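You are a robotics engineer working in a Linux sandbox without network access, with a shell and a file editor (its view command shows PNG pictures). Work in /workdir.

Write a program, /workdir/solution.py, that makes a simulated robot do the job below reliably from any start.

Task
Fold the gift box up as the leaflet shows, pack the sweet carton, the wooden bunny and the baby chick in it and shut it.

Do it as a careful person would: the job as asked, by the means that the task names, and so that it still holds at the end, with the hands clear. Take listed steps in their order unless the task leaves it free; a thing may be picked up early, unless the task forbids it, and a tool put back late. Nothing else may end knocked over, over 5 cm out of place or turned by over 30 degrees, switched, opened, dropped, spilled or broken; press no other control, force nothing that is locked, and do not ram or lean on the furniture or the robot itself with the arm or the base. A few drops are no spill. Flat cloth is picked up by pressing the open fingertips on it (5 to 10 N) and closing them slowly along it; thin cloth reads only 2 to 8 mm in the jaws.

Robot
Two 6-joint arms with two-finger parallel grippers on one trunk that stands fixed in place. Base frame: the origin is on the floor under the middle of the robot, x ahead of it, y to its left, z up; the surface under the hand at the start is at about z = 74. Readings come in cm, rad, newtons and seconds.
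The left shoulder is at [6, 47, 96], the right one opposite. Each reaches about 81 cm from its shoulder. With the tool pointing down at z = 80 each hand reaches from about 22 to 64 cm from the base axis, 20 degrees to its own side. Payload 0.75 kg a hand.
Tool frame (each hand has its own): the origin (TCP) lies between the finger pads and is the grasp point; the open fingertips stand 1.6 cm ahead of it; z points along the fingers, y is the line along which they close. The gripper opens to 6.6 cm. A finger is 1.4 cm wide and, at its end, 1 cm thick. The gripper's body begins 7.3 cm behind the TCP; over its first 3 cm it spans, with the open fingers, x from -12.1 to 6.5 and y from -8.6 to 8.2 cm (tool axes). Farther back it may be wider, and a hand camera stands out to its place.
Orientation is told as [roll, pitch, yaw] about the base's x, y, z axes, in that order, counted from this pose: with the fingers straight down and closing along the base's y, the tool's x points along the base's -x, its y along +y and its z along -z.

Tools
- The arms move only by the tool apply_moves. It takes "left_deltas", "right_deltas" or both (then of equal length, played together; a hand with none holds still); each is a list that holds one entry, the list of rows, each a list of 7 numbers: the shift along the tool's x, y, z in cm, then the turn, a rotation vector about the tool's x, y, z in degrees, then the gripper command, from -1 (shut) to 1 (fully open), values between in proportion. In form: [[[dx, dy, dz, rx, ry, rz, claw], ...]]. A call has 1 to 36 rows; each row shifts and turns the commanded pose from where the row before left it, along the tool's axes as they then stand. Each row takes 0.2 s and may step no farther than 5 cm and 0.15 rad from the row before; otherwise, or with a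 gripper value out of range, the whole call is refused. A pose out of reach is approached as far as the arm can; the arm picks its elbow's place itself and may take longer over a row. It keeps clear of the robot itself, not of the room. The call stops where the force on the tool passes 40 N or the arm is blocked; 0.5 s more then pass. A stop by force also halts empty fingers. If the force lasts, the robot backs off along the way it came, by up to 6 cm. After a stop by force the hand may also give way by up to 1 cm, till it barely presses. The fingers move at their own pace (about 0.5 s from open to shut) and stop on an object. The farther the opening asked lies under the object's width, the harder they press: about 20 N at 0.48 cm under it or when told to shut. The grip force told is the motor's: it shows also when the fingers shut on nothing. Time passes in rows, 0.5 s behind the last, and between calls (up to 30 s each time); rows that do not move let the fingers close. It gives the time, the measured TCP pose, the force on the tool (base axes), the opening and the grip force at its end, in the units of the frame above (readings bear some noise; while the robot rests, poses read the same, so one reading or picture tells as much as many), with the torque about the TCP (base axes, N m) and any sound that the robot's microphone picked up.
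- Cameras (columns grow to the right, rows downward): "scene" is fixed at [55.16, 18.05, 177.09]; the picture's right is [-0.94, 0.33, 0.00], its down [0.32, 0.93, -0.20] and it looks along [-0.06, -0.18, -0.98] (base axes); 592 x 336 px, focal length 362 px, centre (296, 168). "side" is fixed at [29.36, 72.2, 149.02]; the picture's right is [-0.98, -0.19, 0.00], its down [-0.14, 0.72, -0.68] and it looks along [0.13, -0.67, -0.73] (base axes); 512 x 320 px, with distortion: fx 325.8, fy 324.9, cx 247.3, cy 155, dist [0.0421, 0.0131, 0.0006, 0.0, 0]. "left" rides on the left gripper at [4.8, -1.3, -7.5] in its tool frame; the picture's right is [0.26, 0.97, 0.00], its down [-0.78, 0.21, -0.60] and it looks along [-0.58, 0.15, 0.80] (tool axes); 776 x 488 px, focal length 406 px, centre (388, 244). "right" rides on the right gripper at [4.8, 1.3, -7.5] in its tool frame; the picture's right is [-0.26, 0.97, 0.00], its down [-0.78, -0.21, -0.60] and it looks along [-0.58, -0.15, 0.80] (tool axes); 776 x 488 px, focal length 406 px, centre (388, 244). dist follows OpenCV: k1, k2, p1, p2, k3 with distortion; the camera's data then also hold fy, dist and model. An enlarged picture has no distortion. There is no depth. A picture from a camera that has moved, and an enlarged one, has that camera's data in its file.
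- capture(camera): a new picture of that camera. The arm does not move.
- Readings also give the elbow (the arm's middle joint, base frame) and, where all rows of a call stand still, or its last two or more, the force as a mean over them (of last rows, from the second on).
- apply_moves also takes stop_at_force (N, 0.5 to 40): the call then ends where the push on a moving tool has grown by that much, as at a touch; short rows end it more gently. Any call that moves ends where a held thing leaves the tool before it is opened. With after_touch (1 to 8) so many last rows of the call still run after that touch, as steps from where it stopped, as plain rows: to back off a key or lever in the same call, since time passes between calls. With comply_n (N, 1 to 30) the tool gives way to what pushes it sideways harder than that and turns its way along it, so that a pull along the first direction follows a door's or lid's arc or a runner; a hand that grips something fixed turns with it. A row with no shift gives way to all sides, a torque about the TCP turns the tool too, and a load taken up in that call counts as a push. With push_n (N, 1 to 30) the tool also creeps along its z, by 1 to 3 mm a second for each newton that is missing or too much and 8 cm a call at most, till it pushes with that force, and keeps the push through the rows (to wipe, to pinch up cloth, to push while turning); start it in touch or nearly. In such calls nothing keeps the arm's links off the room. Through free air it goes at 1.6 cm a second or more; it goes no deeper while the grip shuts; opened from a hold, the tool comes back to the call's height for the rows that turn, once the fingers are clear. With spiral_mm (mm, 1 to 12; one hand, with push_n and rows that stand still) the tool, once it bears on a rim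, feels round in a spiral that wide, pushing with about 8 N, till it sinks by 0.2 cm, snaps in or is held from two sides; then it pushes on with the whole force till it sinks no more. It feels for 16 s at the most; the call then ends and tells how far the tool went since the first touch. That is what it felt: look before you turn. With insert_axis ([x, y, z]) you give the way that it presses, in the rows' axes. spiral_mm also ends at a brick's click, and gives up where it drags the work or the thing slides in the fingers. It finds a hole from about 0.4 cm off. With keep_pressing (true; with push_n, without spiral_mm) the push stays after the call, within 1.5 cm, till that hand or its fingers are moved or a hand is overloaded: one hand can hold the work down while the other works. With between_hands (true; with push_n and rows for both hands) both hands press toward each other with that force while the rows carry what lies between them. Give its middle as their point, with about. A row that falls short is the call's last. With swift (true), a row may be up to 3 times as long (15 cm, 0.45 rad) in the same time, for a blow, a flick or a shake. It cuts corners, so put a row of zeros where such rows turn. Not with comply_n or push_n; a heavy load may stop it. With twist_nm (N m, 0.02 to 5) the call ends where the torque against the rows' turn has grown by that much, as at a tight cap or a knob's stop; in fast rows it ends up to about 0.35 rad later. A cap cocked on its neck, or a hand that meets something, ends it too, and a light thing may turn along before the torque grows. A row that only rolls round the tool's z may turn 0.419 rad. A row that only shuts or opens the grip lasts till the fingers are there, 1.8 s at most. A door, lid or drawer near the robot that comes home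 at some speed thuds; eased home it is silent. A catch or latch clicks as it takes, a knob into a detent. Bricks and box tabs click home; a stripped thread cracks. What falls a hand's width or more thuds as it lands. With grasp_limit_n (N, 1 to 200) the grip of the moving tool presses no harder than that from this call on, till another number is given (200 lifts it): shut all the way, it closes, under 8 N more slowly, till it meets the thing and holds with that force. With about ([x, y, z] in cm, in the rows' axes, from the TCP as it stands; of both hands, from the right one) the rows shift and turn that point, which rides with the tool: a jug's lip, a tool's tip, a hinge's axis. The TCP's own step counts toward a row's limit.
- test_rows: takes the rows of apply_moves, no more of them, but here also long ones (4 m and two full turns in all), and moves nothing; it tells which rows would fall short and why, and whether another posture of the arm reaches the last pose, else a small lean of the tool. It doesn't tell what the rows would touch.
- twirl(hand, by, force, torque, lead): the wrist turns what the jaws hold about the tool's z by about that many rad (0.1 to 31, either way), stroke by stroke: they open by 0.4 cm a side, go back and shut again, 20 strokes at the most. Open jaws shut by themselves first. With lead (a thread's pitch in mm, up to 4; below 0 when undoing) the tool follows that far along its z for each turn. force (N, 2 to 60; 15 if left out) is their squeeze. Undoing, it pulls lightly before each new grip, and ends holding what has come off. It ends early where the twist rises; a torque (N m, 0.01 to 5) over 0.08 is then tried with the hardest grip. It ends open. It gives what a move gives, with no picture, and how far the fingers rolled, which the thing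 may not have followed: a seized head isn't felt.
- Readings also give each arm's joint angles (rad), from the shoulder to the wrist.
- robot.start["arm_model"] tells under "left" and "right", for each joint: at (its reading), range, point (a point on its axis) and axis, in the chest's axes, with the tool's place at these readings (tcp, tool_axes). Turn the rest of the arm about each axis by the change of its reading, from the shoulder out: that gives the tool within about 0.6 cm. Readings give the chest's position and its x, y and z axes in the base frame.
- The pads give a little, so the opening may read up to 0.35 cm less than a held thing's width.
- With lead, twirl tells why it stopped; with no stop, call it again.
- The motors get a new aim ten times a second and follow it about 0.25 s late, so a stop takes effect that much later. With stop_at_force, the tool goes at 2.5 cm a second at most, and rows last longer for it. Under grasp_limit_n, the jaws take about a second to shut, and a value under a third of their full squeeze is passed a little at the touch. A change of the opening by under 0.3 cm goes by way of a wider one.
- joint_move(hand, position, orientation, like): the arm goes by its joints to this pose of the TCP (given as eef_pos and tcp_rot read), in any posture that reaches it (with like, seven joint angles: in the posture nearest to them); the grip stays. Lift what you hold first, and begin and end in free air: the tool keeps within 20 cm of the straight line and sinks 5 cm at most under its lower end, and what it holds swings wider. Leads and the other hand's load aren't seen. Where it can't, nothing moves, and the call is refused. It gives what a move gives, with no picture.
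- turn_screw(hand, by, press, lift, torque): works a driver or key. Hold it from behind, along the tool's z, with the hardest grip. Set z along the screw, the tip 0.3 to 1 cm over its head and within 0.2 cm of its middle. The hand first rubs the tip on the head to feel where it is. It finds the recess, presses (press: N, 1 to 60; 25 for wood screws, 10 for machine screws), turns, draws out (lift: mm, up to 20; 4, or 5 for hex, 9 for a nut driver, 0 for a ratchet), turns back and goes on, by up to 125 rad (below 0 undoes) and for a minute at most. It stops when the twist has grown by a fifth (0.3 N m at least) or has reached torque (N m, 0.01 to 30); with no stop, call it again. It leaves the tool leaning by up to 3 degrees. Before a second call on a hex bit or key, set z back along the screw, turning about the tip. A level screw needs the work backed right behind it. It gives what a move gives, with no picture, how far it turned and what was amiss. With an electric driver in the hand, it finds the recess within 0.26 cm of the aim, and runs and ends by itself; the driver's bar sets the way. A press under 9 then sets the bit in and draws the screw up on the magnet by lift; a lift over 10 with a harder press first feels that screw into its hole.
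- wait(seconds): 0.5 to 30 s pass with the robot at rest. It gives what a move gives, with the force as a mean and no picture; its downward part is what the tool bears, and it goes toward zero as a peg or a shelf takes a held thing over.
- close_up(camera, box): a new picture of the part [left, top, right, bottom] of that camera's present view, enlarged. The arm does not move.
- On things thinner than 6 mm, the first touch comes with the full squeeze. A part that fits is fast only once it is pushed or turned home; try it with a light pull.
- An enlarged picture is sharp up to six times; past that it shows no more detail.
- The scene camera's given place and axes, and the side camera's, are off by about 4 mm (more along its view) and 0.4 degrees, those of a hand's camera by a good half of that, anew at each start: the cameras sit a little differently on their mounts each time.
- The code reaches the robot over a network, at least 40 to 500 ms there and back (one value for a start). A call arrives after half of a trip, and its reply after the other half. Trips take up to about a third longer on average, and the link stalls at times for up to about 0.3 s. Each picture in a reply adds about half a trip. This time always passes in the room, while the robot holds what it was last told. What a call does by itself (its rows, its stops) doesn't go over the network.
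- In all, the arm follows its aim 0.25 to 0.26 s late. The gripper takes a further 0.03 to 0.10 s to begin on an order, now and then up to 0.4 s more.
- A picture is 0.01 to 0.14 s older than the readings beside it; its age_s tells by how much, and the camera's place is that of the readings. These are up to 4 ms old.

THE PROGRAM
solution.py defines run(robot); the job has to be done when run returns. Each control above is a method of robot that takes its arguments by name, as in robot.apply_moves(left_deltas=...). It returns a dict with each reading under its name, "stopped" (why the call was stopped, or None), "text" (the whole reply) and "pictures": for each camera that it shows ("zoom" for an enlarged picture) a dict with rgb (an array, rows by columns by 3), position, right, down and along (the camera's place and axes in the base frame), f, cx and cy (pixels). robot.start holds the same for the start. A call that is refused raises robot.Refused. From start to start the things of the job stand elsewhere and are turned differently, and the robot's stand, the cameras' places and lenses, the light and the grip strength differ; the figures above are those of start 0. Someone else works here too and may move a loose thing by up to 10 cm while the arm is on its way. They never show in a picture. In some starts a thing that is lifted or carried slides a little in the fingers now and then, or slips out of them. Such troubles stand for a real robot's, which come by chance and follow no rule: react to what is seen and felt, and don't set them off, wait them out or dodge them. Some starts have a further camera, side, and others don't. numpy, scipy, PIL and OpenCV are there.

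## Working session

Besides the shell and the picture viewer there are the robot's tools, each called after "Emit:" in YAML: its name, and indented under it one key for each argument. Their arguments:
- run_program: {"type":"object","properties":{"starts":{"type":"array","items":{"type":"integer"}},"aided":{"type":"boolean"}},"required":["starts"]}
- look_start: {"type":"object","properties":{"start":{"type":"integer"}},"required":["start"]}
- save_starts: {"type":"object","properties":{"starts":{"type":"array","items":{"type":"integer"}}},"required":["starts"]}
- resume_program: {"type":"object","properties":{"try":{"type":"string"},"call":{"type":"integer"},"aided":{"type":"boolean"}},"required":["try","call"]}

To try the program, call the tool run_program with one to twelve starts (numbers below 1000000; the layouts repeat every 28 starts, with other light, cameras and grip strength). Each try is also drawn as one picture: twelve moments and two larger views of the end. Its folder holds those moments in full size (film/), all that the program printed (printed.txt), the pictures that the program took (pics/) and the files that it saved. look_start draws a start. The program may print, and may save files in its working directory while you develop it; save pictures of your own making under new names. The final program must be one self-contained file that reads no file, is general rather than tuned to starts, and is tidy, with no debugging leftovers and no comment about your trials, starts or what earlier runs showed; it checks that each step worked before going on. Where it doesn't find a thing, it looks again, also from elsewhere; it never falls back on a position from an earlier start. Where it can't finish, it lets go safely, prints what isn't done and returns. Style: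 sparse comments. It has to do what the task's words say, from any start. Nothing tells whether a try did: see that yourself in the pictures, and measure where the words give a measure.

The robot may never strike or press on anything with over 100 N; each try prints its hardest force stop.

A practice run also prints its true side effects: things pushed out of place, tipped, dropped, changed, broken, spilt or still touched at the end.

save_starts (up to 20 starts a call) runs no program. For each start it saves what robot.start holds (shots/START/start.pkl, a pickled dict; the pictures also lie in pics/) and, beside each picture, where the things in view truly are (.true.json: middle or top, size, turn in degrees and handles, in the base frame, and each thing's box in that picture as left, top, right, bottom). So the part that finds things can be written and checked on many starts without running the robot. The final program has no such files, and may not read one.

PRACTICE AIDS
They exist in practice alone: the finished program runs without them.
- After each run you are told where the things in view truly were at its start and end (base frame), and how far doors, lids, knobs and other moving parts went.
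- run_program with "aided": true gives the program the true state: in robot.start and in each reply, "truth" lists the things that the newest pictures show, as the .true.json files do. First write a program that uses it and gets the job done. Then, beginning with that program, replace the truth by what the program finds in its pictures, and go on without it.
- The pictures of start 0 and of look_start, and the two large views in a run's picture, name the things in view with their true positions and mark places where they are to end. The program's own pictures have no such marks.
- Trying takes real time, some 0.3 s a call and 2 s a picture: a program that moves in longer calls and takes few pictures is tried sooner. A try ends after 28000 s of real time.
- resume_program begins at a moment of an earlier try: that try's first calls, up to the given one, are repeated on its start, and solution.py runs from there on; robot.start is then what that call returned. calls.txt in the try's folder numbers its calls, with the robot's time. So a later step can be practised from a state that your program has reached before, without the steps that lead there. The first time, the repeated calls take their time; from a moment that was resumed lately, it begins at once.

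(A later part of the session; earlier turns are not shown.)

```bash
cd /workdir; cat m_job.py; cat dev.py; cat mk
```

```text
from m_task import *

# ---------------------------------------------------------------- the job
FLOOR = [(x, y) for x in (-5.5, 0, 5.5, 10) for y in (-9, -4.5, 0, 4.5, 9)]
LEFT_FLAP, RIGHT_FLAP = ([(x, s * y) for x in (-5.5, 0, 5.5) for y in (13, 17, 21.5)] for s in (1, -1))
# for each stage of the work: the ranges of x, y, yaw and distance from the right shoulder in which the arms do well, and the table that it needs
PLACES = {
    "front wall": ([(41.5, 43.5), (7, 15), (-12, 2), (0, 69)], FLOOR + LEFT_FLAP + RIGHT_FLAP + [(-13.3, 3.5), (-13.3, -3.5)] + [(-11, y) for y in (-12, -6, 0, 6, 12)]),
    "right side": ([(33, 42), (6, 14), (-5, 10), (0, 67)], FLOOR + LEFT_FLAP + RIGHT_FLAP + [(0, -23.8)]),
    "rest": ([(33, 38), (-1, 8), (8, 16), (0, 58.5)], FLOOR + LEFT_FLAP + [(0, 23.8)] + [(x, -13) for x in (-4, 2, 8)]),
}


class Job(Folder):
    def __init__(self, robot):
        super().__init__(robot)
        self.held = None
        self.tries = Counter()
        self.clicked = Counter()
        self.packed = False

    def better_place(self, stage):
        """Where the box had better stand for a stage of the work, or None if it stands well enough."""
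        (ranges, spots), now = map(np.array, PLACES[stage]), self.box.state[:3]
        places = np.r_[[now], grid(np.arange(26, 48, 0.5), np.arange(-6, 25), np.arange(-20, 25, 4))]
        figures = np.c_[places, np.linalg.norm(places[:, :2] - self.arms["right"].shoulder[:2], axis=1)]
        cost = (((figures - np.clip(figures, *ranges.T)) / [1.5, 3, 10, 2.5]) ** 2).sum(1) + 0.002 * (((places - now) / [1, 1, 3]) ** 2).sum(1)
        c, s = polar(places[:, 2:])
        x, y = places[:, :1] + c * spots[:, 0] - s * spots[:, 1], places[:, 1:2] + s * spots[:, 0] + c * spots[:, 1]
        free = map_coordinates(self.free, [(x - TABLE_X[0, 0]) / CELL, (y - TABLE_Y[0, 0]) / CELL], order=1)
        for gift in self.gifts.values():
            if not self.inside(gift):
                free = np.minimum(free, np.hypot(x - gift.foot[0], y - gift.foot[1]) - 4)
        cost += 8 * (np.maximum(1.1 - free, 0) ** 2).sum(1) + 0.2 * np.maximum(2.5 - free.min(1), 0)
        return places[cost.argmin()] if cost[0] > cost.min() + 0.7 else None

    def take_hold(self, g, hold, grasp):
        (p, R, grip, *_), touched = hold.plan(*grasp)
        back = -5 * R[:, 2] if hold.pinch else 1.2 * Z
        self.travel(g, p + hold.entry + back, R, grip)
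        self.settle(g, 0.3)
        self.confirm()
        self.move(g, way(p + hold.entry, speed=5), *[way(grip=-1)] * (4 * hold.pinch), way(p, push=-hold.force / 2 * Z), way(push=-hold.force * Z))
        self.held = g, hold.kind, touched, [way(), *[way(grip=grip)] * (3 * hold.pinch), way(p + back, speed=6)]

    def holds(self, h):
        return bool(self.held) and self.held[0] == h

    def let_go(self):
        if self.held:
            (g, _, _, release), self.held = self.held, None
            self.move(g, *release)
            self.watch(g)

    def look(self, folds):
        """Updates the box from new pictures. folds: the creases that were worked on, with their likely folds, or None for any."""
        before = self.box
        self.box, share = self.see(folds)
        if share > 0.7 and np.linalg.norm(self.box.state[:2] - before.state[:2]) < 2.5:
            return
        best = self.box, share
        for _ in range(2):
            self.box = before
            best = max(best, self.search(folds), key=lambda found: found[1])
            self.box, share = best
            if share > 0.6:
                return
            self.parked = {}
            self.stand_back(True)
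        if share < 0.45:
            raise Stuck("the box is not to be made out")

    def perform(self, hands, make):
        """Does a step with the hand that has room for it, the other one holding the box meanwhile. make(hand) gives the step."""
        if self.held and OTHER[self.held[0]] in hands:
            step = make(OTHER[self.held[0]])
            if step.hold and step.hold.kind == self.held[1]:
                room, option, _ = self.choose(step, borne=self.held[2])
                if room > 0.1:
                    return step.act(*option)
        self.let_go()
        choices = []
        for step in map(make, hands):
            if not step.hold:
                self.rest(OTHER[step.h])
            choices.append((*self.choose(step, step.hold), step))
            if choices[-1][0] > 0.6:
                break
        room, option, grasp, step = max(choices, key=lambda choice: choice[0])
        if room < -1:
            raise Failed("there is no room to work")
        if step.hold:
            self.watch(step.h)
            self.take_hold(OTHER[step.h], step.hold, grasp)
            self.look({})
            if not self.held:
                raise Failed("the box is not held")
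            step = make(step.h)
            step.seeds = option[None]
            option = self.choose(step)[1]
        else:
            self.rest(OTHER[step.h])
        return step.act(*option)

    def wanting(self, name, wish, least):
        return self.box[name] < (wish if self.tries[f"fold the {name}"] < 2 else least)

    def overfold(self, name, first):
        """How far to push a crease so that it springs back to square."""
        return min(self.bent[name] + (89 - self.box[name]) / 0.6, 168) if name in self.bent else first

    def moving(self, stage):
        place = self.better_place(stage) if self.tries[f"move the box for the {stage}"] < 2 else None
        return place is not None and (f"move the box for the {stage}", HANDS, lambda h: self.carry(h, place))

    def walls(self):
        box = self.box
        if box["back"] < 9:
            return "lift the back wall", HANDS, self.lift_back
        if box["back"] < 62:
            return "raise the back wall", HANDS, lambda h: self.bend_back(h, 88 if box["back"] < 40 else 138)
        if box["front"] < 30:
            return self.moving("front wall") or ("lift the front wall", HANDS, self.lift_front)
        if "front" not in self.bent and self.bent.get("back", 0) < 150:
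            return "fold the back", HANDS, lambda h: self.bend_back(h, 152)
        if self.wanting("front", 76, 68):
            return "fold the front", HANDS, lambda h: self.bend_front(h, self.overfold("front", 147))
        if all(box[f"{h} outer"] < 8 and box.over(h) < 12 for h in HANDS) and (move := self.moving("right side")):
            return move
        for side in HANDS:
            for wall, angle in (("back", 148), ("front", 152)):
                if self.wanting(name := f"{side} {wall} ear", 78, 65):
                    return f"fold the {name}", [side], lambda h: self.fold_ear(h, wall, self.overfold(name, angle))
        if abs(box["back"] - 88) > 5.5 and self.tries["square the back wall"] < 2:
            return "square the back wall", ["right"], self.square_back

    def sides(self):
        box = self.box
        for h in HANDS[::-1]:
            if box[f"{h} outer"] < 25 and box.over(h) < 15:
                return (h == "left" and self.moving("rest")) or (f"lift the {h} side", [h], self.lift_side)
            if box[f"{h} outer"] < 25:
                return f"raise the {h} side", [h], self.raise_side
            if box[f"{h} outer"] < 80 or box.over(h) < 155:
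                if box.over(h) < 76 and self.tries[f"crease the {h} side"] < 3:
                    return f"crease the {h} side", [h], self.crease_side
                return f"roll the {h} side in", [h], self.roll_side
            if self.clicked[h] < 2 and self.tries[f"click the {h} side home"] < 2:
                return f"click the {h} side home", [h], self.click_side

    def packing(self):
        if self.packed:
            return None
        self.let_go()
        for h in HANDS:
            self.rest(h)
        self.find_gifts()
        for name in GIFTS:
            if name not in self.gifts:
                raise Stuck(f"the {name} is not to be seen")
            if not self.inside(self.gifts[name]):
                self.note({}, but=name)
                return self.moving("rest") or (f"pack the {name}", HANDS[::-1], lambda h: self.pack(h, self.gifts[name]))
        self.packed = True

    def lid(self):
        box = self.box
        if box["back"] + box["lid"] < 125:
            for side in HANDS:
                if self.wanting(name := f"{side} wing", 85, 80):
                    return f"fold the {name}", [side], lambda h: self.fold_wing(h, self.overfold(name, 152))
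            if self.wanting("tuck", 45, 30):
                return "fold the tuck", ["right"], lambda h: self.fold_tuck(h, 95)
        if box["back"] + box["lid"] < 172:
            return "shut the lid", ["right"], self.shut_lid

    def next_step(self):
        """What is to be done next: its name, the hands that can do it, and what makes the step for a hand."""
        begun = any(self.box[f"{h} outer"] > 25 for h in HANDS)
        return (not begun and self.walls()) or self.sides() or self.packing() or self.lid()

    def stand_back(self, failed):
        """Takes the hands that are not holding the box aside; after a failure both, the way that they have come."""
        for _ in range(4):
            with suppress(Failed):
                for h in HANDS:
                    if failed and not self.holds(h):
                        self.back_out(h)
                if failed:
                    self.let_go()
                for h in HANDS:
                    if h not in self.parked and not self.holds(h):
                        self.watch(h)
                return
            failed = True
        raise Stuck("the hands can't get clear")

    def work(self):
        for _ in range(90):
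            clicks, folds = self.clicks, None
            try:
                if not (todo := self.next_step()):
                    return self.let_go()
                name, hands, make = todo
                self.tries[name] += 1
                self.attempt = self.tries[name]
                if self.attempt > 9:
                    raise Stuck(f"could not {name}")
                folds = self.perform(hands, make)
                self.clicked[hands[0]] += self.clicks - clicks
                if self.clicked[hands[0]] >= 2:
                    self.locked |= dict(zip(side_wall(hands[0]), (90, 88, 92, 90, 90)))
            except Failed:
                self.carrying = False
            self.stand_back(folds is None)
            self.look(folds)
        raise Stuck("too much went wrong")

    def left_to_do(self):
        if not self.box:
            return "all of it"
        folded = all(self.box[f"{h} outer"] > 80 and self.box.over(h) > 155 for h in HANDS)
        loose = [f"pack the {name}" for name in GIFTS if name not in self.gifts or not self.inside(self.gifts[name])]
        return ", ".join(["fold the box up"] * (not folded) + loose + ["shut the lid"])

    def give_up(self):
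        """Opens the fingers and takes both hands clear."""
        with suppress(Failed, Stuck, self.robot.Refused):
            self.stand_back(True)
        for h in HANDS:
            with suppress(Failed, self.robot.Refused):
                self.move(h, way(grip=1))
                self.rest(h)


def run(robot):
    job = Job(robot)
    try:
        job.calibrate()
        job.work()
    except (Failed, Stuck, robot.Refused) as reason:
        job.give_up()
        print(f"Stopped: {reason}. Not done: {job.left_to_do()}.")
import pickle, time, copy, traceback, os
os.environ['OMP_NUM_THREADS']=os.environ['OPENBLAS_NUM_THREADS']='1'
from m_job import *
cv2.setNumThreads(1)
np.set_printoptions(precision=1,suppress=True,linewidth=200)
SEEN=set();T0=time.time();LIMIT=[1e12];PROBE=[]
START=int(os.getcwd().split('start')[-1]) if 'start' in os.getcwd() else -1
class Spy:
    def __init__(s,robot,n=0):
        s.r=robot;s.start=robot.start;s.Refused=robot.Refused;s.n=n;s.truth={};s.fresh=set();s.t=0;s.last={}
        s.take(robot.start)
    def take(s,r):
        s.t=r.get('time_s',s.t)
        for t in r.get('truth') or []: s.truth[t['name']]=t;s.fresh.add(t['name'])
    def __getattr__(s,k):
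        if k.startswith('__'): raise AttributeError(k)
        def f(**a):
            s.n+=1
            r=getattr(s.r,k)(**a); s.take(r)
            return r
        return f
def log(*a,f='log.txt',**k):
    with open(f,'a') as o: print(*a,file=o,**k)
def vlog(*a,**k): log(*a,f='verbose.txt',**k)
def both(*a,**k): log(*a,**k);vlog(*a,**k)
def tkey(n): return 'gift box '+{'front':'front wall','back':'back wall','tuck':'tuck flap'}.get(n,n.replace('outer','outer wall').replace('inner','inner wall').replace('top','wall top').replace('wing','lid wing'))
def abbr(n): return ''.join(w[0] for w in n.split()).upper()+('' if ' ' in n else n[1])
def to_cal(M,p):
    a,b,(dy,)=M.frame;return turn(Z,dy)@(np.array(p,float)-[*a,0])+[*b,0]
def true_box(M):
    T=M.robot.truth;b=T['gift box']
    return Box([*to_cal(M,b['centre'])[:2],b['yaw']+90+M.frame[2][0]]+[T[tkey(n)]['now'] if tkey(n) in T else M.box[n] for n in NAMES[1:]])
def short(M,state=None,key='a'):
    T=M.robot.truth;last=M.robot.last.setdefault(key,{});out=[]
    if state is None:
        if 'gift box' not in T: return ''
        state=true_box(M).state;b=T['gift box'];ex=[b['centre'][2],b['tilt']]
    else: ex=[74.1,0]
    for n,v in zip(NAMES[1:],state[3:]):
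        if abs(v-last.get(n,0))>1.5: last[n]=v;out.append(abbr(n)+f'{v:.0f}')
    v=np.r_[state[:3],ex]
    if np.abs((v-last.get('box',0))/[.25,.25,1.5,.25,1.5]).max()>1: last['box']=v;out.append('box(%.1f %.1f %.0f'%tuple(v[:3])+(' z%.1f t%.0f)'%tuple(v[3:]) if v[3]>74.25 or v[4]>1 else ')'))
    for k in('sweet carton','wooden bunny','baby chick'):
        if k in T and key=='v':
            t=T[k];v=np.r_[to_cal(M,t['centre']),t['yaw'],t['tilt']]
            if k in last and np.abs((v-last[k])/[.3,.3,.3,5,5]).max()>1:
                out.append(k.split()[1]+'(%.1f %.1f %.1f %.0f t%.0f)'%(*Box(state).local(v[:3]),v[3]-state[2],v[4]));last[k]=v
            last.setdefault(k,v)
    return ' '.join(out)
def pack_view(v): return dict(png=cv2.imencode('.png',v.picture['rgb'])[1],f=v.f,cx=v.centre[0],cy=v.centre[1],pose=(v.p,v.R))
def unpack_view(d):
    p=dict(d,rgb=cv2.imdecode(d['png'],1));v=View(p,d['gains'] if 'gains' in d else balance(p),d['pose']);v.rgb=p['rgb'];return v
class Dev(Job):
    aided=False
    frame=((0,0),(0,0),(0,))
    def ckpt(s):
        s.vs=None;rb,rp=s.robot,s.reply;s.robot=s.reply=None;lens=s.lens;s.lens=copy.copy(lens)
        s.lens.__dict__={k:v for k,v in lens.__dict__.items() if k in('f','centre','size','p','R')}
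        pickle.dump((s,rb.n,rb.truth),open(f'ck_{rb.n}.pkl','wb'));s.robot,s.reply=rb,rp
    def move(s,h,*p,**a):
        try: super().move(h,*p,**a)
        finally:
            arm=s.arms[h];heard=' '.join(l for l in s.reply.get('text','').split('\n') if 'heard' in l)[:80]
            vlog('  ',s.robot.n,h[0],'%.1f %.1f %.2f'%tuple(s.box.local(arm.pose[0])+[0,0,.1]),'e %.1f %.1f %.1f'%tuple(s.box.R[0].T@(arm.pose[0]-arm.goal[0])),'f %.0f %.0f %.0f'%tuple(arm.force),'g%.1f'%arm.gap,short(s,key='v'),heard)
    def call(s,name,**a):
        r=super().call(name,**a)
        if 'out of reach' in r.get('text',''): both(' [SHORT',s.robot.n,[l[:300] for l in r['text'].split('\n') if 'out of reach' in l],']',end='')
        for l in r.get('text','').split('\n'):
            k=re.sub(r'[-\d., ]+','',l)[:60]
            if k not in SEEN: SEEN.add(k);log(s.robot.n,l[:300],f='lines.txt')
        if r.get('stopped'): both(' [STOP',s.robot.n,r['stopped'][:70]+']',end='')
        return r
    def travel(s,h,*p,**a):
        super().travel(h,*p,**a)
        if s.box and (t:=short(s,key='v')): vlog('  ',s.robot.n,h[0],'travel',t)
    def choose(s,work,hold=None,**k):
        r=super().choose(work,hold,**k);vlog('   chose',work.h,'%.1f'%r[0],r[1],r[2]);log(' %s%s%.1f'%(work.h[0],'+'*bool(hold),r[0]),end='');return r
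    def next_step(s):
        if time.time()>LIMIT[0] or (PROBE and s.box['back']>30): raise Stuck('real time is up')
        s.ckpt();n=s.robot.n;todo=super().next_step()
        if todo: both('\n%d %ds cpu%d %dm'%(n,s.robot.t,time.process_time(),(time.time()-T0)/60),todo[0]+':',end='');vlog()
        return todo
    def perform(s,*a):
        try: return super().perform(*a)
        except Failed as e: both(' FAILED',e,end='');raise
    def record(s,views,prior,folds,kind,seen=None):
        R=s.robot
        if s.aided:
            for y,h in((12,'left'),(-12,'right')):
                if kind=='look' and any(tkey(n) not in R.fresh for n in NAMES[1:] if (h in n or ' ' not in n) and not('ear' in n and s.box.over(h)>150)): s.around(s.box.point([0,y,3]),6)
        rec=dict(kind=kind,prior=prior,folds=folds,state=true_box(s).state if s.aided else None,fresh=set(R.fresh),truth=copy.deepcopy(R.truth),held=s.held and s.held[:2],
            arms={h:(*a.pose,a.grip,a.q+a.offset) for h,a in s.arms.items()},views=[dict(pack_view(v),gains=s.gains['scene' if v.size[0]==s.lens.size[0] else min(HANDS,key=lambda h:np.linalg.norm(s.arms[h].camera()[0]-v.p))]) for v in views],locked=dict(s.locked),seen=seen,tries=dict(s.tries))
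        pickle.dump(rec,open(f'look_{R.n:04d}.pkl','wb'))
    def aim(s,h,gift):
        d=super().aim(h,gift);log(' aim',d,end='');return d
def figs(s):
    b=Box(s);return np.r_[s[:3],b['front'],b['back'],b['back']+b['lid'],b['tuck'],[v for h in HANDS for v in(b[h+' front ear'],b[h+' back ear'],b[h+' wing'],b[h+' outer'],b.over(h))]]
FN='x y yaw Fr Ba Tot Tu LFE LBE LW LO LV RFE RBE RW RO RV'.split()
FP=[[]]*3+[['front'],['back'],['back','lid'],['tuck']]+[[h+' '+p for p in ps] for h in HANDS for ps in(['front ear'],['back ear'],['wing'],['outer'],['top','inner'])]
TOL=np.array([.3,.3,2,6,5,5,8]+[9,9,8,6,9]*2)
class Aided(Dev):
    aided=True
    kind='look'
    def views(s,*a):
        s.robot.fresh=set();s.vs=super().views(*a);return s.vs
    def see(s,folds):
        box,q=super().see(folds);s.record(s.vs,s.box.state,folds,s.kind,(box.state,q));s.vs=None
        t=true_box(s).state
        bad=['%s %.1f/%.1f'%(n,a,b) for n,a,b,tol,ps in zip(FN,figs(box.state),figs(t),TOL,FP) if abs(a-b)>tol and all(tkey(p) in s.robot.fresh for p in ps)]
        if s.kind=='look': both(' ->',short(s,box.state),end='')
        if q<.7 or bad and s.kind=='look': both(' !q%.2f@%d'%(q,s.robot.n),*bad,'tilt%.0f'%s.robot.truth['gift box']['tilt'] if s.robot.truth['gift box']['tilt']>2 else '',end='')
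        vlog();return box,q
    def confirm(s):
        s.kind='confirm'
        try: super().confirm()
        finally: s.kind='look'
    def find_gifts(s):
        n=s.robot.n;super().find_gifts()
        if s.frame[0][0]: both(' {%d pics'%(s.robot.n-n),*['%s(%.1f %.1f|%.1f %.1f t%.0f)'%(k[:2],*s.box.local(g.foot)[:2],*s.box.local(to_cal(s,T['centre']))[:2],T['tilt']) for k,g in s.gifts.items() for T in [t for n_,t in s.robot.truth.items() if n_.endswith(k) and 'goal' not in n_][:1] if s.inside(g) or np.linalg.norm((to_cal(s,T['centre'])-g.foot)[:2])>1.3],'}',end='')
    def calibrate(s):
        super().calibrate();t=true_box(s)
        s.frame=(t.state[:2],s.box.state[:2],(s.box.state[2]-t.state[2],))
        log('cal',s.box.state[:3],t.state[:3],list(s.gifts),end='')
def go(robot,cls,resume=None,then=None):
    if resume:
        M,n,T=pickle.load(open('/workdir/runs/'+resume,'rb'));M.__class__=cls;M.robot=Spy(robot,n);M.reply=robot.start;M.robot.truth={**T,**M.robot.truth}
    else: M=cls(Spy(robot))
    try:
        if not resume: M.calibrate()
        if then: then(M)
        else: M.work()
        both('\nDONE')
    except Exception as e:
        both('\nEND',e if isinstance(e,(Failed,Stuck)) else traceback.format_exc()[-1200:])
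    M.ckpt();both(M.robot.n,'%ds cpu%d'%(M.robot.t,time.process_time()))
#!/bin/bash
# mk CLASS MINUTES [probe starts]
cat > /workdir/solution.py <<F
import sys;sys.path.insert(0,'/workdir')
from dev import *
LIMIT[0]=$(( $(date +%s) + $2 * 60 ))
if START in [$3]: PROBE.append(1)
def run(robot): go(robot,$1)
F
```

```bash
cd /workdir; cat m_task.py
```

```text
from m_plan import *

# ---------------------------------------------------------------- folding
PRELOADS = (3.6, 4.4, 3.0)
# each gift's way into the box, as y there and height over its final place; the bunny shoves the carton aside to make room
WAYS_IN = {"carton": [(-3.8, 1.5), (-3.8, 0)], "bunny": [(1.3, 1.5), (1.3, 0.3), (-0.45, 0.3), (0, 0.3), (0, 0)], "chick": [(4.5, 1.4), (3.95, 0.2), (3.95, 0)]}


def rim_stance(p, inward, edge, tilt, lean, camera):
    """The pose with the lowest corner of the shut fingers' back at p, facing an edge of the card.

    The tool tilts along the edge and leans away from the card; its camera looks along the edge (1) or against it (-1)."""
    R = tool_axes(-Z, cross(camera * edge, -Z))
    R = turn(cross(inward, Z), lean) @ turn(cross(Z, edge), tilt) @ R
    return p - R[:, 1] * np.sign(R[:, 1] @ inward) - 0.7 * R[:, 0] * np.sign(R[:, 0] @ edge), R


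def side_wall(h):
    return tuple(f"{h} {part}" for part in ("outer", "top", "inner", "front ear", "back ear"))


class Folder(Planner):
    def __init__(self, robot):
        super().__init__(robot)
        self.bent = {}

    def pressing(self, kind, g, seeds, spread, force, grip=-1, limit=6.5):
        """Ways to press the blank on the table: a place and a stance."""
        def plan(x, y, *stance):
            R = self.stance(g, *stance)
            return way(self.at(g, x, min(y, limit), CARD) + Z * bear(R, Z, gap_of(grip)), R, grip, -force * Z), ("floor", *side_wall(g)[:3])
        return Hold(kind, plan, seeds, spread, force)

    def on_floor(self, g):
        """Ways to press the floor with both open fingertips, so that the blank can't turn."""
        def plan(x, y, heading, lean):
            R = turn(Z, -SIDE[g] * heading) @ self.stance(g, -lean, 0, 0)
            return way(self.at(g, x, min(y, 6.5), CARD) + Z * bear(R, Z), R, 1, -20 * Z), ("floor", "front", *side_wall(g)[:3])
        return Hold("floor", plan, [(-1, 2, 55, 35), (-1, 5, 70, 47), (0, 2, 20, 30)], (1.5, 2, 12, 8), 20)

    def on_flap(self, g):
        return self.pressing("flap", g, [(0, 18.5, 0, 17, -90), (0, 18.5, 0, 35, 90)], (0, 0.5, 0, 8, 0), 18, 1, 19.5)

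    def on_front(self, g):
        """Ways to pinch the standing front wall."""
        def plan(y, out, camera):
            R = self.stance(g, 0, out, camera)
            return way(self.box.folded({"front": 91}).point([-WIDE - 3.6, SIDE[g] * min(y, 5.5), 0], "front"), R, grip_of(3)), ("front",)
        now, upright = (box.point([-WIDE - 4.8, 0, 0], "front") for box in (self.box, self.box.folded({"front": 91})))
        return Hold("front", plan, [(2.8, 35, -90), (4, 30, 90), (1.4, 33, -90)], (1, 7, 0), 7, pinch=True, entry=now - upright)

    def on_tuck(self, g):
        """Ways to pinch the standing tuck flap."""
        def plan(out, aside, camera):
            c, s = polar(out)
            R = tool_axes(self.box.vector([-c, -SIDE[g] * s, 0], "tuck"), self.box.vector([0, 0, -SIDE[g] * camera], "tuck"))
            return way(self.box.point([TUCK_AT + 2.0, SIDE[g] * aside, 0], "tuck"), R, 0), ("tuck", "lid")
        return Hold("tuck", plan, [(35, 4, 1), (55, 5, 1), (55, 5, -1)], (12, 0.5, 0), 2, pinch=True)

    def behind(self, g):
        """Ways to set a finger behind the box, so that it can't slide away."""
        def plan(y, height, *stance):
            R, n = self.stance(g, *stance), -self.box.vector(Z, "back")
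            return way(self.box.point([WIDE + height, SIDE[g] * y, 0], "back") + n * (0.1 + bear(R, n)), R, -1), ("back", "lid")
        return Hold("behind", plan, [(3, 3.5, 45, 65, camera) for camera in (0, 90, 180)], (1, 0.5, 8, 6, 30), 0)

    def catch_edge(self, h, p, R, inward, more=0.0):
        """Sets the shut fingertips on the table and slides them to p, against an edge. Gives how far from p it was felt, and the force on it."""
        arm, preload = self.arms[h], PRELOADS[(self.attempt - 1) % len(PRELOADS)] + more
        self.travel(h, p - 1.1 * inward + Z, R, -1)
        self.settle(h)
        self.move(h, way(p - 1.1 * inward, speed=3), way(push=-4 * Z))
        level = p + (arm.pose[0] - p) * Z
        self.move(h, way(level, push=preload * inward - 4 * Z, speed=2), *[way(push=preload * inward - f * Z) for f in (3, 2.5)])
        for down in (1.5, 0.5, -0.5):  # rubber that sticks on the table slides once it presses less
            if (arm.pose[0] - p) @ inward > -0.45:
                break
            self.move(h, way(push=preload * inward - down * Z))
        error = level - p + np.interp((arm.pose[0] - p) @ inward, (-1.1, -0.4, 0, 0.6), (-0.7, 0, 0, 0.6)) * inward
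        self.move(h, way(p + error, push=preload * inward - 1.5 * Z))
        return error, preload

    def lift_back(self, h):
        """Raises back wall, lid and tuck flap as one, by the flap's side edge."""
        inward, ahead = self.along(h, 0, -1, 0), self.box.vector(X)

        def pose(a, tilt):
            c, s = polar(a)
            ce, se = polar(a + min(a / 4, 3))
            R = turn(self.box.vector([ce, 0, se]), -SIDE[h] * np.interp(a, (0, 2, 10, 20, 36), (-4, 9, 14, 16, 35))) @ self.stance(h, -tilt, 0, 0)
            return self.at(h, WIDE + 17.7 * c, 7.84, 17.7 * s) - R[:, 1] * np.sign(R[:, 1] @ inward) + 0.7 * R[:, 0] * np.sign(R[:, 0] @ ahead), R

        def plan(tilt):
            return [(way(*pose(a, tilt), -1), self.box.folded({"back": b, "lid": b / 4}), ("tuck", "lid")) for a, b in ((0, 0), (3, 2), (20, 17), (44, 38))]

        def act(tilt):
            error, preload = self.catch_edge(h, *pose(0, tilt), inward, 1.0 * (self.box["back"] < 3))
            arc = [way(pose(a, tilt)[0] + error, pose(a, tilt)[1], push=preload * inward, speed=12) for a in (0.5, 1.2, 2, 3, 6, 10, 15, 20, 25, 30, 35, 40, 44)]
            self.move(h, *arc)
            self.wait(6)
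            self.move(h, *arc[-2:-5:-1], way(), way(arc[-4][0] - 2.5 * inward))
            return {"back": 12, "lid": 0}
        return Step(h, plan, [(14,)], (4,), act, self.on_floor(OTHER[h]))

    def bend_back(self, h, angle):
        """Hooks the shut fingers behind the tuck flap and bends the back wall over."""
        now = self.box["back"]
        start = max(now - 14, 5)
        deep, rest = 7.84 - min(2.84, 17.8 * np.radians(now - start) * 0.8), max(0.6 * angle - 14, start)

        def pose(a, y, *option):
            c, s = polar(a)
            stance = (np.interp(a, (start, angle), ends) for ends in zip(option[:3], option[3:]))
            return self.at(h, WIDE + 17.8 * c + 0.9 * s, y, 17.8 * s - 0.9 * c), self.stance(h, *stance)

        def plan(*option):
            return [(way(*pose(start, y, *option), -1), self.box, touched) for y, touched in ((10.5, ()), (deep, ("tuck", "lid")))] + \
                   [(way(*pose(a + 6, 5, *option), -1), self.box.folded({"back": a, "lid": 9}), ("tuck", "lid")) for a in np.linspace(now + 10, angle, 5)]

        def act(*option):
            self.travel(h, *pose(start, 10.5, *option), -1)
            self.move(h, way(*pose(start, deep, *option), speed=8), *[way(*pose(a, 5, *option), speed=12) for a in np.linspace(start, angle + 6, 14)[1:]])
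            self.wait(8 if angle > 100 else 5)
            self.bent["back"] = angle
            self.move(h, *[way(*pose(a, 5, *option), speed=12) for a in np.linspace(angle, rest, 8)], way(*pose(rest, 11, *option)))
            return {"back": 0.58 * angle, "lid": 5}
        if now < 40:
            return Step(h, plan, [(0, 48, 90, 0, 48, 90)], (8, 2, 15, 8, 6, 20), act, self.on_floor(OTHER[h]))
        return Step(h, plan, [(0, 40, 60, 0, 20, 30), (0, 40, 0, 0, 25, 0)], (8, 4, 25, 8, 8, 25), act, self.on_flap(OTHER[h]))

    def carry(self, h, place):
        """Moves the box by its standing tuck flap."""
        boxes = [self.box.placed(at) for at in np.linspace(self.box.state[:3], place, 7)]

        def pose(box, out, aside, back=0.0):
            c, s = polar(out)
            R = tool_axes(box.vector([-c, -SIDE[h] * s, 0], "tuck"), box.vector([0, 0, -SIDE[h]], "tuck"))
            return box.point([TUCK_AT + 1.0, SIDE[h] * aside, 0], "tuck") - back * R[:, 2], R

        def plan(*option):
            raised = [(p + 3 * Z, R) for p, R in (pose(box, *option) for box in boxes[::6])]
            return [(way(*pose(box, *option), 0), box, ("tuck", "lid")) for box in boxes[::3]] + \
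                   [(way(*at, 0), box, ("tuck", "lid")) for box, up in zip(boxes[::6], raised) for at in (up, pose(box, *option, 7))]

        def act(*option):
            path = [pose(box, *option) for box in boxes]
            self.travel(h, *pose(self.box, *option, 7), 1)
            self.confirm()
            self.move(h, way(*path[0], speed=8), way(grip=-1), way(), way(), way())
            self.carrying = True
            self.move(h, *[way(p + 3 * Z, R, speed=6) for p, R in path], way(), way())
            self.carrying, self.box = False, boxes[-1]
            self.move(h, way(*path[-1], speed=4), way(), way(grip=1), way(), way(), way(*pose(self.box, *option, 7), speed=8))
            return {}
        return Step(h, plan, [(30, 4), (55, 5)], (12, 0.5), act)

    def lift_front(self, h):
        """Raises the front wall by its edge."""
        forward, edge = self.box.vector(X), self.along(h, 0, 1, 0)

        def pose(a, aside, tilt, camera):
            c, s = polar(a)
            r = np.interp(a, (30, 62), (5.98, 4.8))
            return rim_stance(self.at(h, -WIDE - r * c - 0.1 * s, aside, r * s), forward, edge, tilt, np.interp(a, (0, 6, 17), (-4, 10, 16)), camera)

        def plan(*option):
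            return [(way(*pose(a, *option), -1), self.box.folded({"front": a}), ("front",)) for a in (0, 6, 17, 50, 95)]

        def act(*option):
            def arc(*angles):
                error, preload = self.catch_edge(h, *pose(0, *option), forward)
                self.move(h, *[way(pose(a, *option)[0] + error, pose(a, *option)[1], push=np.interp(a, (45, 72), (preload, 0)) * forward, speed=8) for a in angles])
            # a first short lift leaves the edge off the table, where the fingers get a safe hold of it
            arc(2, 4, 6, 11, 17, 24)
            self.wait(2)
            self.move(h, way(), way(pose(0, *option)[0] - 0.8 * forward + 1.5 * Z, pose(0, *option)[1]))
            arc(2, 4, 6, 11, 17, 25, *np.linspace(33, 100, 11))
            self.wait(5)
            self.move(h, way(self.at(h, -9, option[0], 5.2), speed=8), way(self.at(h, -9.5, option[0], 7)))
            return {"front": 50}
        hold = self.pressing("far floor", OTHER[h], [(2, 3, -22, 30, 182)], (0.7, 0.5, 7, 7, 20), 18)
        return Step(h, plan, [(3.5, 11, 1), (3.5, 11, -1)], (0.4, 3, 0), act, hold)

    def bend(self, h, name, spot, angle, seeds, spread, hold):
        """Pushes a panel over at a spot on its back and keeps it there a while, so that it springs back to stand square."""
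        now = self.box[name]

        def pose(a, *option):
            R = self.stance(h, *(np.interp(a, (45, 148), ends) for ends in zip(option[:3], option[-3:])))
            box = self.box.folded({name: a})
            n = -box.vector(Z, name)
            overhang = 1.2 * np.clip(R[:, 2] @ n, 0, 0.6)  # the panel's free edge then rides on the finger's flank
            return box.point([spot[0], SIDE[h] * spot[1], 0], name) + n * (0.1 + overhang + bear(R, n)), R

        def plan(*option):
            return [(way(*pose(now - 22, *option), -1), self.box, ())] + [(way(*pose(a, *option), -1), self.box.folded({name: a}), (name,)) for a in np.linspace(now, angle, 7)]

        def act(*option):
            self.travel(h, *pose(now - 22, *option), -1)
            self.move(h, *[way(*pose(a, *option), speed=6) for a in np.linspace(now - 22, angle, 18)[1:]])
            self.wait(8)
            self.bent[name] = angle
            self.move(h, *[way(*pose(a, *option), speed=8) for a in np.linspace(angle, 67, 7)[1:]])
            return {name: 0.59 * angle}
        return Step(h, plan, seeds, spread, act, hold)

    def bend_front(self, h, angle):
        return self.bend(h, "front", (-WIDE - 4.8, 2.2), angle, [(-22, 12, 90)], (6, 8, 20), self.on_flap(OTHER[h]))

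    def fold_ear(self, h, wall, angle):
        x, seeds = (8.3, [(3, 45, 82, -24, 59, 70)]) if wall == "back" else (-8.3, [(-15, 8, 135, -7, 9, 185), (-18, 38, 40, -12, 62, 76)])
        return self.bend(h, f"{h} {wall} ear", (x, EAR_AT + 3.9), angle, seeds, (10, 10, 30) * 2, self.on_front(OTHER[h]))

    def fold_wing(self, h, angle):
        seeds = [(4, 68, 150, -50, 69, 182), (5, 60, 85, -45, 59, -80)]
        return self.bend(h, f"{h} wing", (16.8, WING_AT + 4.1), angle, seeds, (10, 8, 30) * 2, self.on_tuck(OTHER[h]))

    def square_back(self, h):
        """Pulls the back wall upright by its ear."""
        name = f"{h} back ear"
        boxes = [self.box.folded({"back": a, name: 90}) for a in (self.box["back"], 90)]

        def pose(box, tilt, camera, back=0):
            R = self.stance(h, 90 - box["back"] - tilt, 0, camera)
            return box.point([8.4, SIDE[h] * (EAR_AT + 3.6), 0], name) - back * R[:, 2], R

        def plan(*option):
            return [(way(*pose(box, *option), grip_of(2)), box, (name, f"{h} front ear")) for box in boxes]

        def act(*option):
            self.travel(h, *pose(boxes[0], *option, 5), grip_of(3))
            self.move(h, way(*pose(boxes[0], *option), speed=6), *[way(grip=-1)] * 4)
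            self.move(h, way(*pose(boxes[1], *option), push=-4 * Z, speed=2), *[way(push=-4 * Z)] * 15)
            self.move(h, way(), *[way(grip=grip_of(3))] * 3, way(*pose(boxes[1], *option, 5), speed=8))
            return {"back": 85, name: 90}
        return Step(h, plan, [(45, 0), (38, 180)], (6, 0), act, self.on_front(OTHER[h]))

    def rolled(self, h, outer, over):
        top = min(0.7 * over, 90)
        return self.box.folded({f"{h} outer": outer, f"{h} top": top, f"{h} inner": over - top})

    def lift_side(self, h):
        """Bends a side flap's free end up by its edge."""
        inward, edge = self.along(h, 0, -1, 0), -self.box.vector(X)

        def pose(a, x, tilt):
            c, s = polar(a)
            return rim_stance(self.at(h, x, 15.4 + 5.98 * c, 5.98 * s), inward, edge, np.interp(a, (2, 20), (7, tilt)), np.interp(a, (0, 9, 33), (-4, 10, 25)), -1)

        def plan(*option):
            return [(way(*pose(a, *option), -1), self.rolled(h, 0, a), (f"{h} inner",)) for a in (0, 20, 33, 62)]

        def act(*option):
            error, preload = self.catch_edge(h, *pose(0, *option), inward)
            self.move(h, *[way(pose(a, *option)[0] + error + np.interp(a, (0, 14), (0, 0.4)) * inward, pose(a, *option)[1], push=-preload * self.along(h, 0, *polar(a)), speed=8)
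                           for a in (2, 5, 9, 19, 33, 48, 62)])
            self.wait(4)
            self.move(h, way(*pose(45, *option), speed=8), way(pose(30, *option)[0] - 3 * inward))
            return {f"{h} top": 5, f"{h} inner": 23}
        return Step(h, plan, [(0, 0)], (0.4, 5), act, self.on_front(OTHER[h]))

    def leaning(self, h, lean, tilt, camera):
        """Tool axes that close across a side wall, and the way out of the box along their closing line."""
        inward = self.along(h, 0, -1, 0)
        R = turn(cross(inward, Z), lean) @ self.stance(h, -tilt, 0, camera)
        return R, -R[:, 1] * np.sign(R[:, 1] @ inward)

    def on_side(self, h, box, lean, reach, x, tilt, camera=0):
        """The pose with the shut fingers on the back of a side's inner wall, that far from its crease."""
        R, out = self.leaning(h, lean, tilt, camera)
        n = -box.vector(Z, f"{h} inner")
        under = (5.8 - reach) * np.tan(np.radians(np.clip(90 - lean - box[f"{h} outer"] - box.over(h), 0, 35)))
        return box.point([x, SIDE[h] * (INNER_AT + reach), 0], f"{h} inner") + n * (0.1 + under + bear(R, n, -1)) + 0.5 * out, R, -1

    def raise_side(self, h):
        """Gets under a side wall's lifted end and pushes the wall up against the ears."""
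        inward, over = self.along(h, 0, -1, 0), self.box.over(h)
        boxes = [self.rolled(h, *a) for a in ((10, over + 28), (24, max(over + 28, 54)), (44, 63), (66, 68), (89, 80), (62, 62), (40, 36))]

        def entry(x, tilt, late):
            R, out = self.leaning(h, 28, tilt, 0)
            edges = [self.rolled(h, 0, over + a).point([x, SIDE[h] * 21.4, 0], f"{h} inner") for a in (0, 10, 22)]
            under = R[:, 2] * min(edges[0][2] - TABLE - 0.65, 1.6) / -R[2, 2] + out + 0.3 * inward
            return [way(edges[0] + under - 1.8 * inward, R, -1)] + [way(edge + under, speed=4) for edge in edges]

        def course(x, tilt, late):
            return [way(*self.on_side(h, box, lean, reach, x, np.interp(box[f"{h} outer"], (0, 90), (tilt, late))), speed=6)
                    for box, lean, reach in zip(boxes, (28, 26, 22, 20, 20, 20, 22), (3.6, 3, 2.8, 2.6, 2.6, 2.6, 2.6))]

        def plan(*option):
            return [(point, box, side_wall(h)) for point, box in zip(entry(*option)[:1] + course(*option), [self.box] + boxes)]

        def act(*option):
            self.travel(h, *entry(*option)[0][:3])
            self.move(h, *entry(*option), *course(*option)[:5], *[way()] * 15)
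            self.move(h, *course(*option)[5:])
            return {f"{h} outer": 48, f"{h} top": 10, f"{h} inner": 28}
        return Step(h, plan, [(0, 0, 28)], (0.4, 5, 4), act, self.on_front(OTHER[h]))

    def crease_side(self, h):
        """Pushes a raised side wall against the ears and presses the narrow strip on its top flat."""
        arm, inward = self.arms[h], self.along(h, 0, -1, 0)
        outer, top, inner = (self.box[name] for name in side_wall(h)[:3])
        boxes = [self.box.folded(dict(zip(side_wall(h), folds))) for folds in [(a, top, inner) for a in np.linspace(outer, 91, 4)] + [(90, 20, 70)]]

        def path(x, tilt, late, camera):
            poses = [self.on_side(h, box, lean, 0.4, x, np.interp(box[f"{h} outer"], (50, 90), (tilt, late)), camera) for box, lean in zip(boxes, (16, 14, 11, 8, 0))]
            return [(poses[0][0] - 2 * inward, *poses[0][1:])] + poses

        def plan(*option):
            return [(way(*pose), box, side_wall(h)) for pose, box in zip(path(*option), [self.box] + boxes)]

        def act(*option):
            poses = path(*option)
            self.travel(h, *poses[0])
            self.settle(h)
            self.move(h, *[way(*pose, speed=4) for pose in poses[1:-1]])
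            self.move(h, way(*poses[-1], push=inward - 2 * Z, speed=2), way(push=2 * inward - 8 * Z), way(push=3 * inward - 14 * Z))
            start = arm.pose[0]
            for force in (6, 8, 10, 11):
                self.press(h, force * inward - 23 * Z)
                if arm.pose[0][2] < start[2] - 0.3 or (arm.pose[0] - start) @ inward > 1:
                    break
            self.wait(3)
            self.move(h, way(push=2 * inward - 8 * Z), way(), way(poses[-1][0] - 1.5 * inward + 1.5 * Z, speed=4), way(poses[-1][0] - 5 * inward + 4 * Z))
            return {f"{h} outer": 50, f"{h} top": 45, f"{h} inner": 45}
        return Step(h, plan, [(0, 15, 22, 180), (0.8, 16, 38, 0)], (0.4, 6, 3, 0), act, self.on_front(OTHER[h]))

    def roll_side(self, h):
        """Takes a creased side wall between the fingers, rolls it over the ears and draws its tabs into their slots."""
        arm, inward, outer = self.arms[h], self.along(h, 0, -1, 0), self.box[f"{h} outer"]
        boxes = [self.rolled(h, *a) for a in [(a, 110) for a in np.linspace(outer, 90, 3)] + [(90, a) for a in (122, 143, 162, 180)]]

        def path(x, first, tilt, late):
            first = max(first, 22)
            wide = np.interp(first, (22, 42), (5.2, 3))
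            # the tool's lean, its opening and its depth below the ridge
            course = [(first, wide, 0.9), (first / 2 + 9, wide / 2 + 1.5, 0.9), (17, 3, 0.9), (8, 2.6, 1.3), (2, 2.2, 2), (0, 1.5, 2.5), (0, 0.7, 2.5)]
            poses = []
            for box, (lean, gap, deep) in zip(boxes, course):
                R, out = self.leaning(h, lean, np.interp(lean, (4, 22), (late, tilt)), 180)
                aside = 0.1 + deep * np.tan(np.radians(max(lean + box[f"{h} outer"] - 90, 0))) - gap / 2
                poses.append((box.point([x, SIDE[h] * TOP_AT, 0], f"{h} outer") - deep * self.along(h, 0, *polar(90 - lean)) + aside * out, R, grip_of(gap)))
            return [(poses[0][0] - 2 * inward + 2.5 * Z, *poses[0][1:])] + poses

        def plan(*option):
            return [(way(*pose), box, side_wall(h)) for pose, box in zip(path(*option), [self.box] + boxes)]

        def act(*option):
            poses = path(*option)
            p, R, _ = poses[-1]
            self.travel(h, *poses[0])
            self.settle(h)
            self.move(h, *[way(*pose, speed=4) for pose in poses[1:4]])
            for pose in poses[4:-1]:
                self.move(h, way(*pose, speed=2), way())
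                if arm.pose[0][2] > pose[0][2] + 1.3:
                    raise Failed("the side wall does not go between the fingers")
            for lift in (0.3, 0.7, 1.2):
                self.move(h, way(p + lift * Z, R, -1, speed=1), *[way()] * 5, grasp_limit_n=10)
                if arm.gap < 0.8:
                    break
            if 0.3 < arm.gap < 1.3:
                self.move(h, way(), way(), way(p - 0.9 * Z, push=-6 * Z, speed=2), way(push=-6 * Z), grasp_limit_n=3)
            self.move(h, way(grip=grip_of(2.5), push=-3 * Z), way(), way(p - 4.5 * R[:, 2], speed=8), grasp_limit_n=200)
            return {f"{h} outer": 90, f"{h} top": 88, f"{h} inner": 92}
        return Step(h, plan, [(-0.6, 26, 6, 18), (0.8, 30, 40, 26)], (0.3, 3, 6, 4), act, self.on_front(OTHER[h]))

    def click_side(self, h):
        """Presses a rolled wall down till its tabs click."""
        def pose(x, *stance):
            R = self.stance(h, *stance)
            return self.at(h, x, 8.85, HIGH + 0.3) + Z * bear(R, Z), R

        def plan(*option):
            return [(way(*pose(*option), -1), self.box, side_wall(h)[:3])]

        def act(*option):
            p, R = pose(*option)
            self.travel(h, p + 1.5 * Z, R, -1)
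            self.move(h, way(p, speed=3), way(push=-6 * Z), way(push=-14 * Z), *[way(push=-23 * Z)] * 3)
            self.move(h, way(), way(p + 3 * Z, speed=8))
            return {f"{h} outer": 90, f"{h} top": 90, f"{h} inner": 90}
        return Step(h, plan, [(0, -14, 4, 180), (0, -33, 4, 0)], (0.3, 6, 2, 8), act, self.on_front(OTHER[h]))

    def pack(self, h, gift):
        arm, wide = self.arms[h], grip_of(gift.width + 1.5)

        def poses(ahead, out, flip, pick_ahead, pick_out):
            R = turn(Z, gift.heading + flip - self.box.state[2]) @ self.stance(h, ahead + pick_ahead, out + pick_out, 180)
            S = self.stance(h, ahead, out, 180)
            height, x = 0.25 + bear(R, Z, gift.width + 1.5), 0.5 - 0.6 * polar(flip)[0] * (gift.name == "bunny")
            course = [self.box.point([x, y, 0.1 + max(height, 0.15 + bear(S, Z, gift.width)) + up]) for y, up in WAYS_IN[gift.name]]
            return gift.foot + height * Z, R, [course[0] + 7 * Z] + course, S

        def plan(*option):
            p, R, course, S = poses(*option)
            return [(way(p + up * Z, R, wide), self.box, ()) for up in (0, 8)] + [None] + \
                   [(way(goal, S, grip_of(gift.width)), self.box, ("floor",)) for goal in (course[0], course[1], course[-1])]

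        def set_down(R, course):
            self.travel(h, course[0], R, load=gift.width)
            self.settle(h)
            self.move(h, way(course[1], speed=8))
            if abs(arm.gap - gift.width) > 1.3 or arm.pose[0][2] > course[1][2] + 0.9:
                raise Failed(f"the {gift.name} did not get down")
            self.move(h, *[way(p, speed=3) for p in course[2:]], way())
            self.carrying = False
            self.move(h, way(grip=grip_of(arm.gap + 0.78)), way(), way(), way(course[-1] + 1.2 * Z, speed=3), way(course[1] + 2 * Z), way(course[0], speed=8), grasp_limit_n=200)

        def act(*option):
            p, R, course, S = poses(*option)
            self.travel(h, p + 5.5 * Z, R, wide)
            self.settle(h)
            self.confirm()
            p = p + self.aim(h, gift)
            self.move(h, way(p + 4 * Z, speed=6), way(p), way(), way(grip=-1), *[way()] * 5, grasp_limit_n=14)
            if abs(arm.gap - gift.width) > 1.3:
                raise Failed(f"the {gift.name} is not in the fingers")
            self.carrying = True
            try:
                self.move(h, way(p + 8 * Z, speed=10))
                set_down(S, course)
            except Failed:
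                if self.carrying and arm.gap > 1.5:
                    self.back_out(h)
                    set_down(R, [p + 8 * Z, p + 1.5 * Z, p])
                raise
            self.note({gift.name: Gift(gift.name, [*course[-1][:2], TABLE + CARD], self.box.state[2] - option[2])})
            return {}
        seeds = [(-18, 0, flip, 0, 0) for flip in (0, 180) + (90, 270) * (gift.name == "chick")]
        return Step(h, plan, seeds, (2, 0.7, 0, 2.5, 0.7 if gift.name == "chick" else 1.6), act)

    def fold_tuck(self, h, angle):
        """Pinches the tuck flap from the side and turns it about its crease."""
        now, left = self.box["tuck"], self.box.folded({"tuck": 0.6 * angle})

        def bent(a):
            return self.box.folded({"tuck": a, "lid": self.box["lid"] + min((a - now) / 2, 9)})

        def pose(box, slant, camera, back=0.0):
            c, s = polar(slant)
            R = tool_axes(box.vector([-s, -SIDE[h] * c, 0], "tuck"), box.vector([0, 0, camera], "tuck"))
            return box.point([TUCK_AT + 2.8, SIDE[h] * 5.8, 0], "tuck") - back * R[:, 2], R

        def plan(*option):
            boxes = [bent(a) for a in np.linspace(now, angle, 5)]
            return [(way(*pose(self.box, *option, 5), 0), self.box, ("tuck",))] + [(way(*pose(box, *option), -0.9), box, ("tuck", f"{h} wing")) for box in boxes]

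        def act(*option):
            self.travel(h, *pose(self.box, *option, 5), 0.3)
            self.move(h, way(*pose(self.box, *option), speed=6), *[way(grip=-1)] * 4)
            self.move(h, *[way(*pose(bent(a), *option), speed=5) for a in np.linspace(now, angle, 12)[1:]])
            self.wait(7)
            self.move(h, way(*pose(bent(0.8 * angle), *option), speed=5), way(*pose(left, *option)), *[way(grip=-0.4)] * 3, way(*pose(left, *option, 6), speed=8))
            return {"tuck": 0.59 * angle}
        return Step(h, plan, [(17, 1), (17, -1)], (10, 0), act, self.behind(OTHER[h]))

    def shut_lid(self, h):
        """Brings the lid down with a finger on the tuck flap, which it bends in, and then with the other one on the lid."""
        back, tuck, total = self.box["back"], self.box["tuck"], self.box["back"] + self.box["lid"]
        course = [(total, tuck - 25), (total, tuck)] + [(total + 14, tuck + 16)] * bool(total < 125) + [c for c in [(122, 98), (138, 112)] if c[0] > total + 18]
        course = (course + [(max(total, 148), 113), (157, 111)]) * bool(total < 157)
        boxes, ends = ([self.box.folded({"lid": a - back, "tuck": t}) for a, t in part] for part in (course, ((167, 100), (180, 90))))

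        def path(y, out, first, last, camera):
            def axes(a):
                R = self.stance(h, np.interp(a, (100, 150), (first, last)), out, camera)
                return R, R[:, 1] * np.sign(R[:, 1] @ self.box.vector(X))
            poses = []
            for box, (a, _) in zip(boxes, course):
                (R, rear), n = axes(a), -box.vector(Z, "tuck")
                p = box.point([TUCK_AT + 2.7, SIDE[h] * y, 0], "tuck") + n * (0.1 + 0.7 * abs(R[:, 0] @ n) + max(n @ rear, 0))
                poses.append((p + 2.25 * rear, R, grip_of(4.5)))
            R, rear = axes(180)
            lid = [(box.point([TUCK_AT - 4.2, SIDE[h] * y, 0], "lid") + Z * (0.1 + 0.7 * abs(R[2, 0])) - 3.2 * rear, R, grip_of(6.4)) for box in ends]
            return (poses or [(lid[0][0] + 4 * Z, *lid[0][1:])]) + lid

        def plan(*option):
            return [(way(*pose), box, ("tuck", "lid")) for pose, box in zip(path(*option), [self.box] + boxes[1:] + ends)]

        def act(*option):
            poses = path(*option)
            self.travel(h, *poses[0])
            for pose in poses[1:]:
                self.move(h, way(*pose, speed=4))
            self.move(h, way(push=-6 * Z))
            if self.arms[h].pose[0][2] < poses[-1][0][2] + 0.6:
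                self.wait(10)
            self.move(h, way(poses[-1][0] + 5 * Z, speed=5))
            return {"lid": 178 - back, "tuck": 90}
        return Step(h, plan, [(0, 25, 0, -12, 90), (0, 25, 0, -12, -90)], (1, 8, 8, 4, 0), act, self.behind(OTHER[h]))
```

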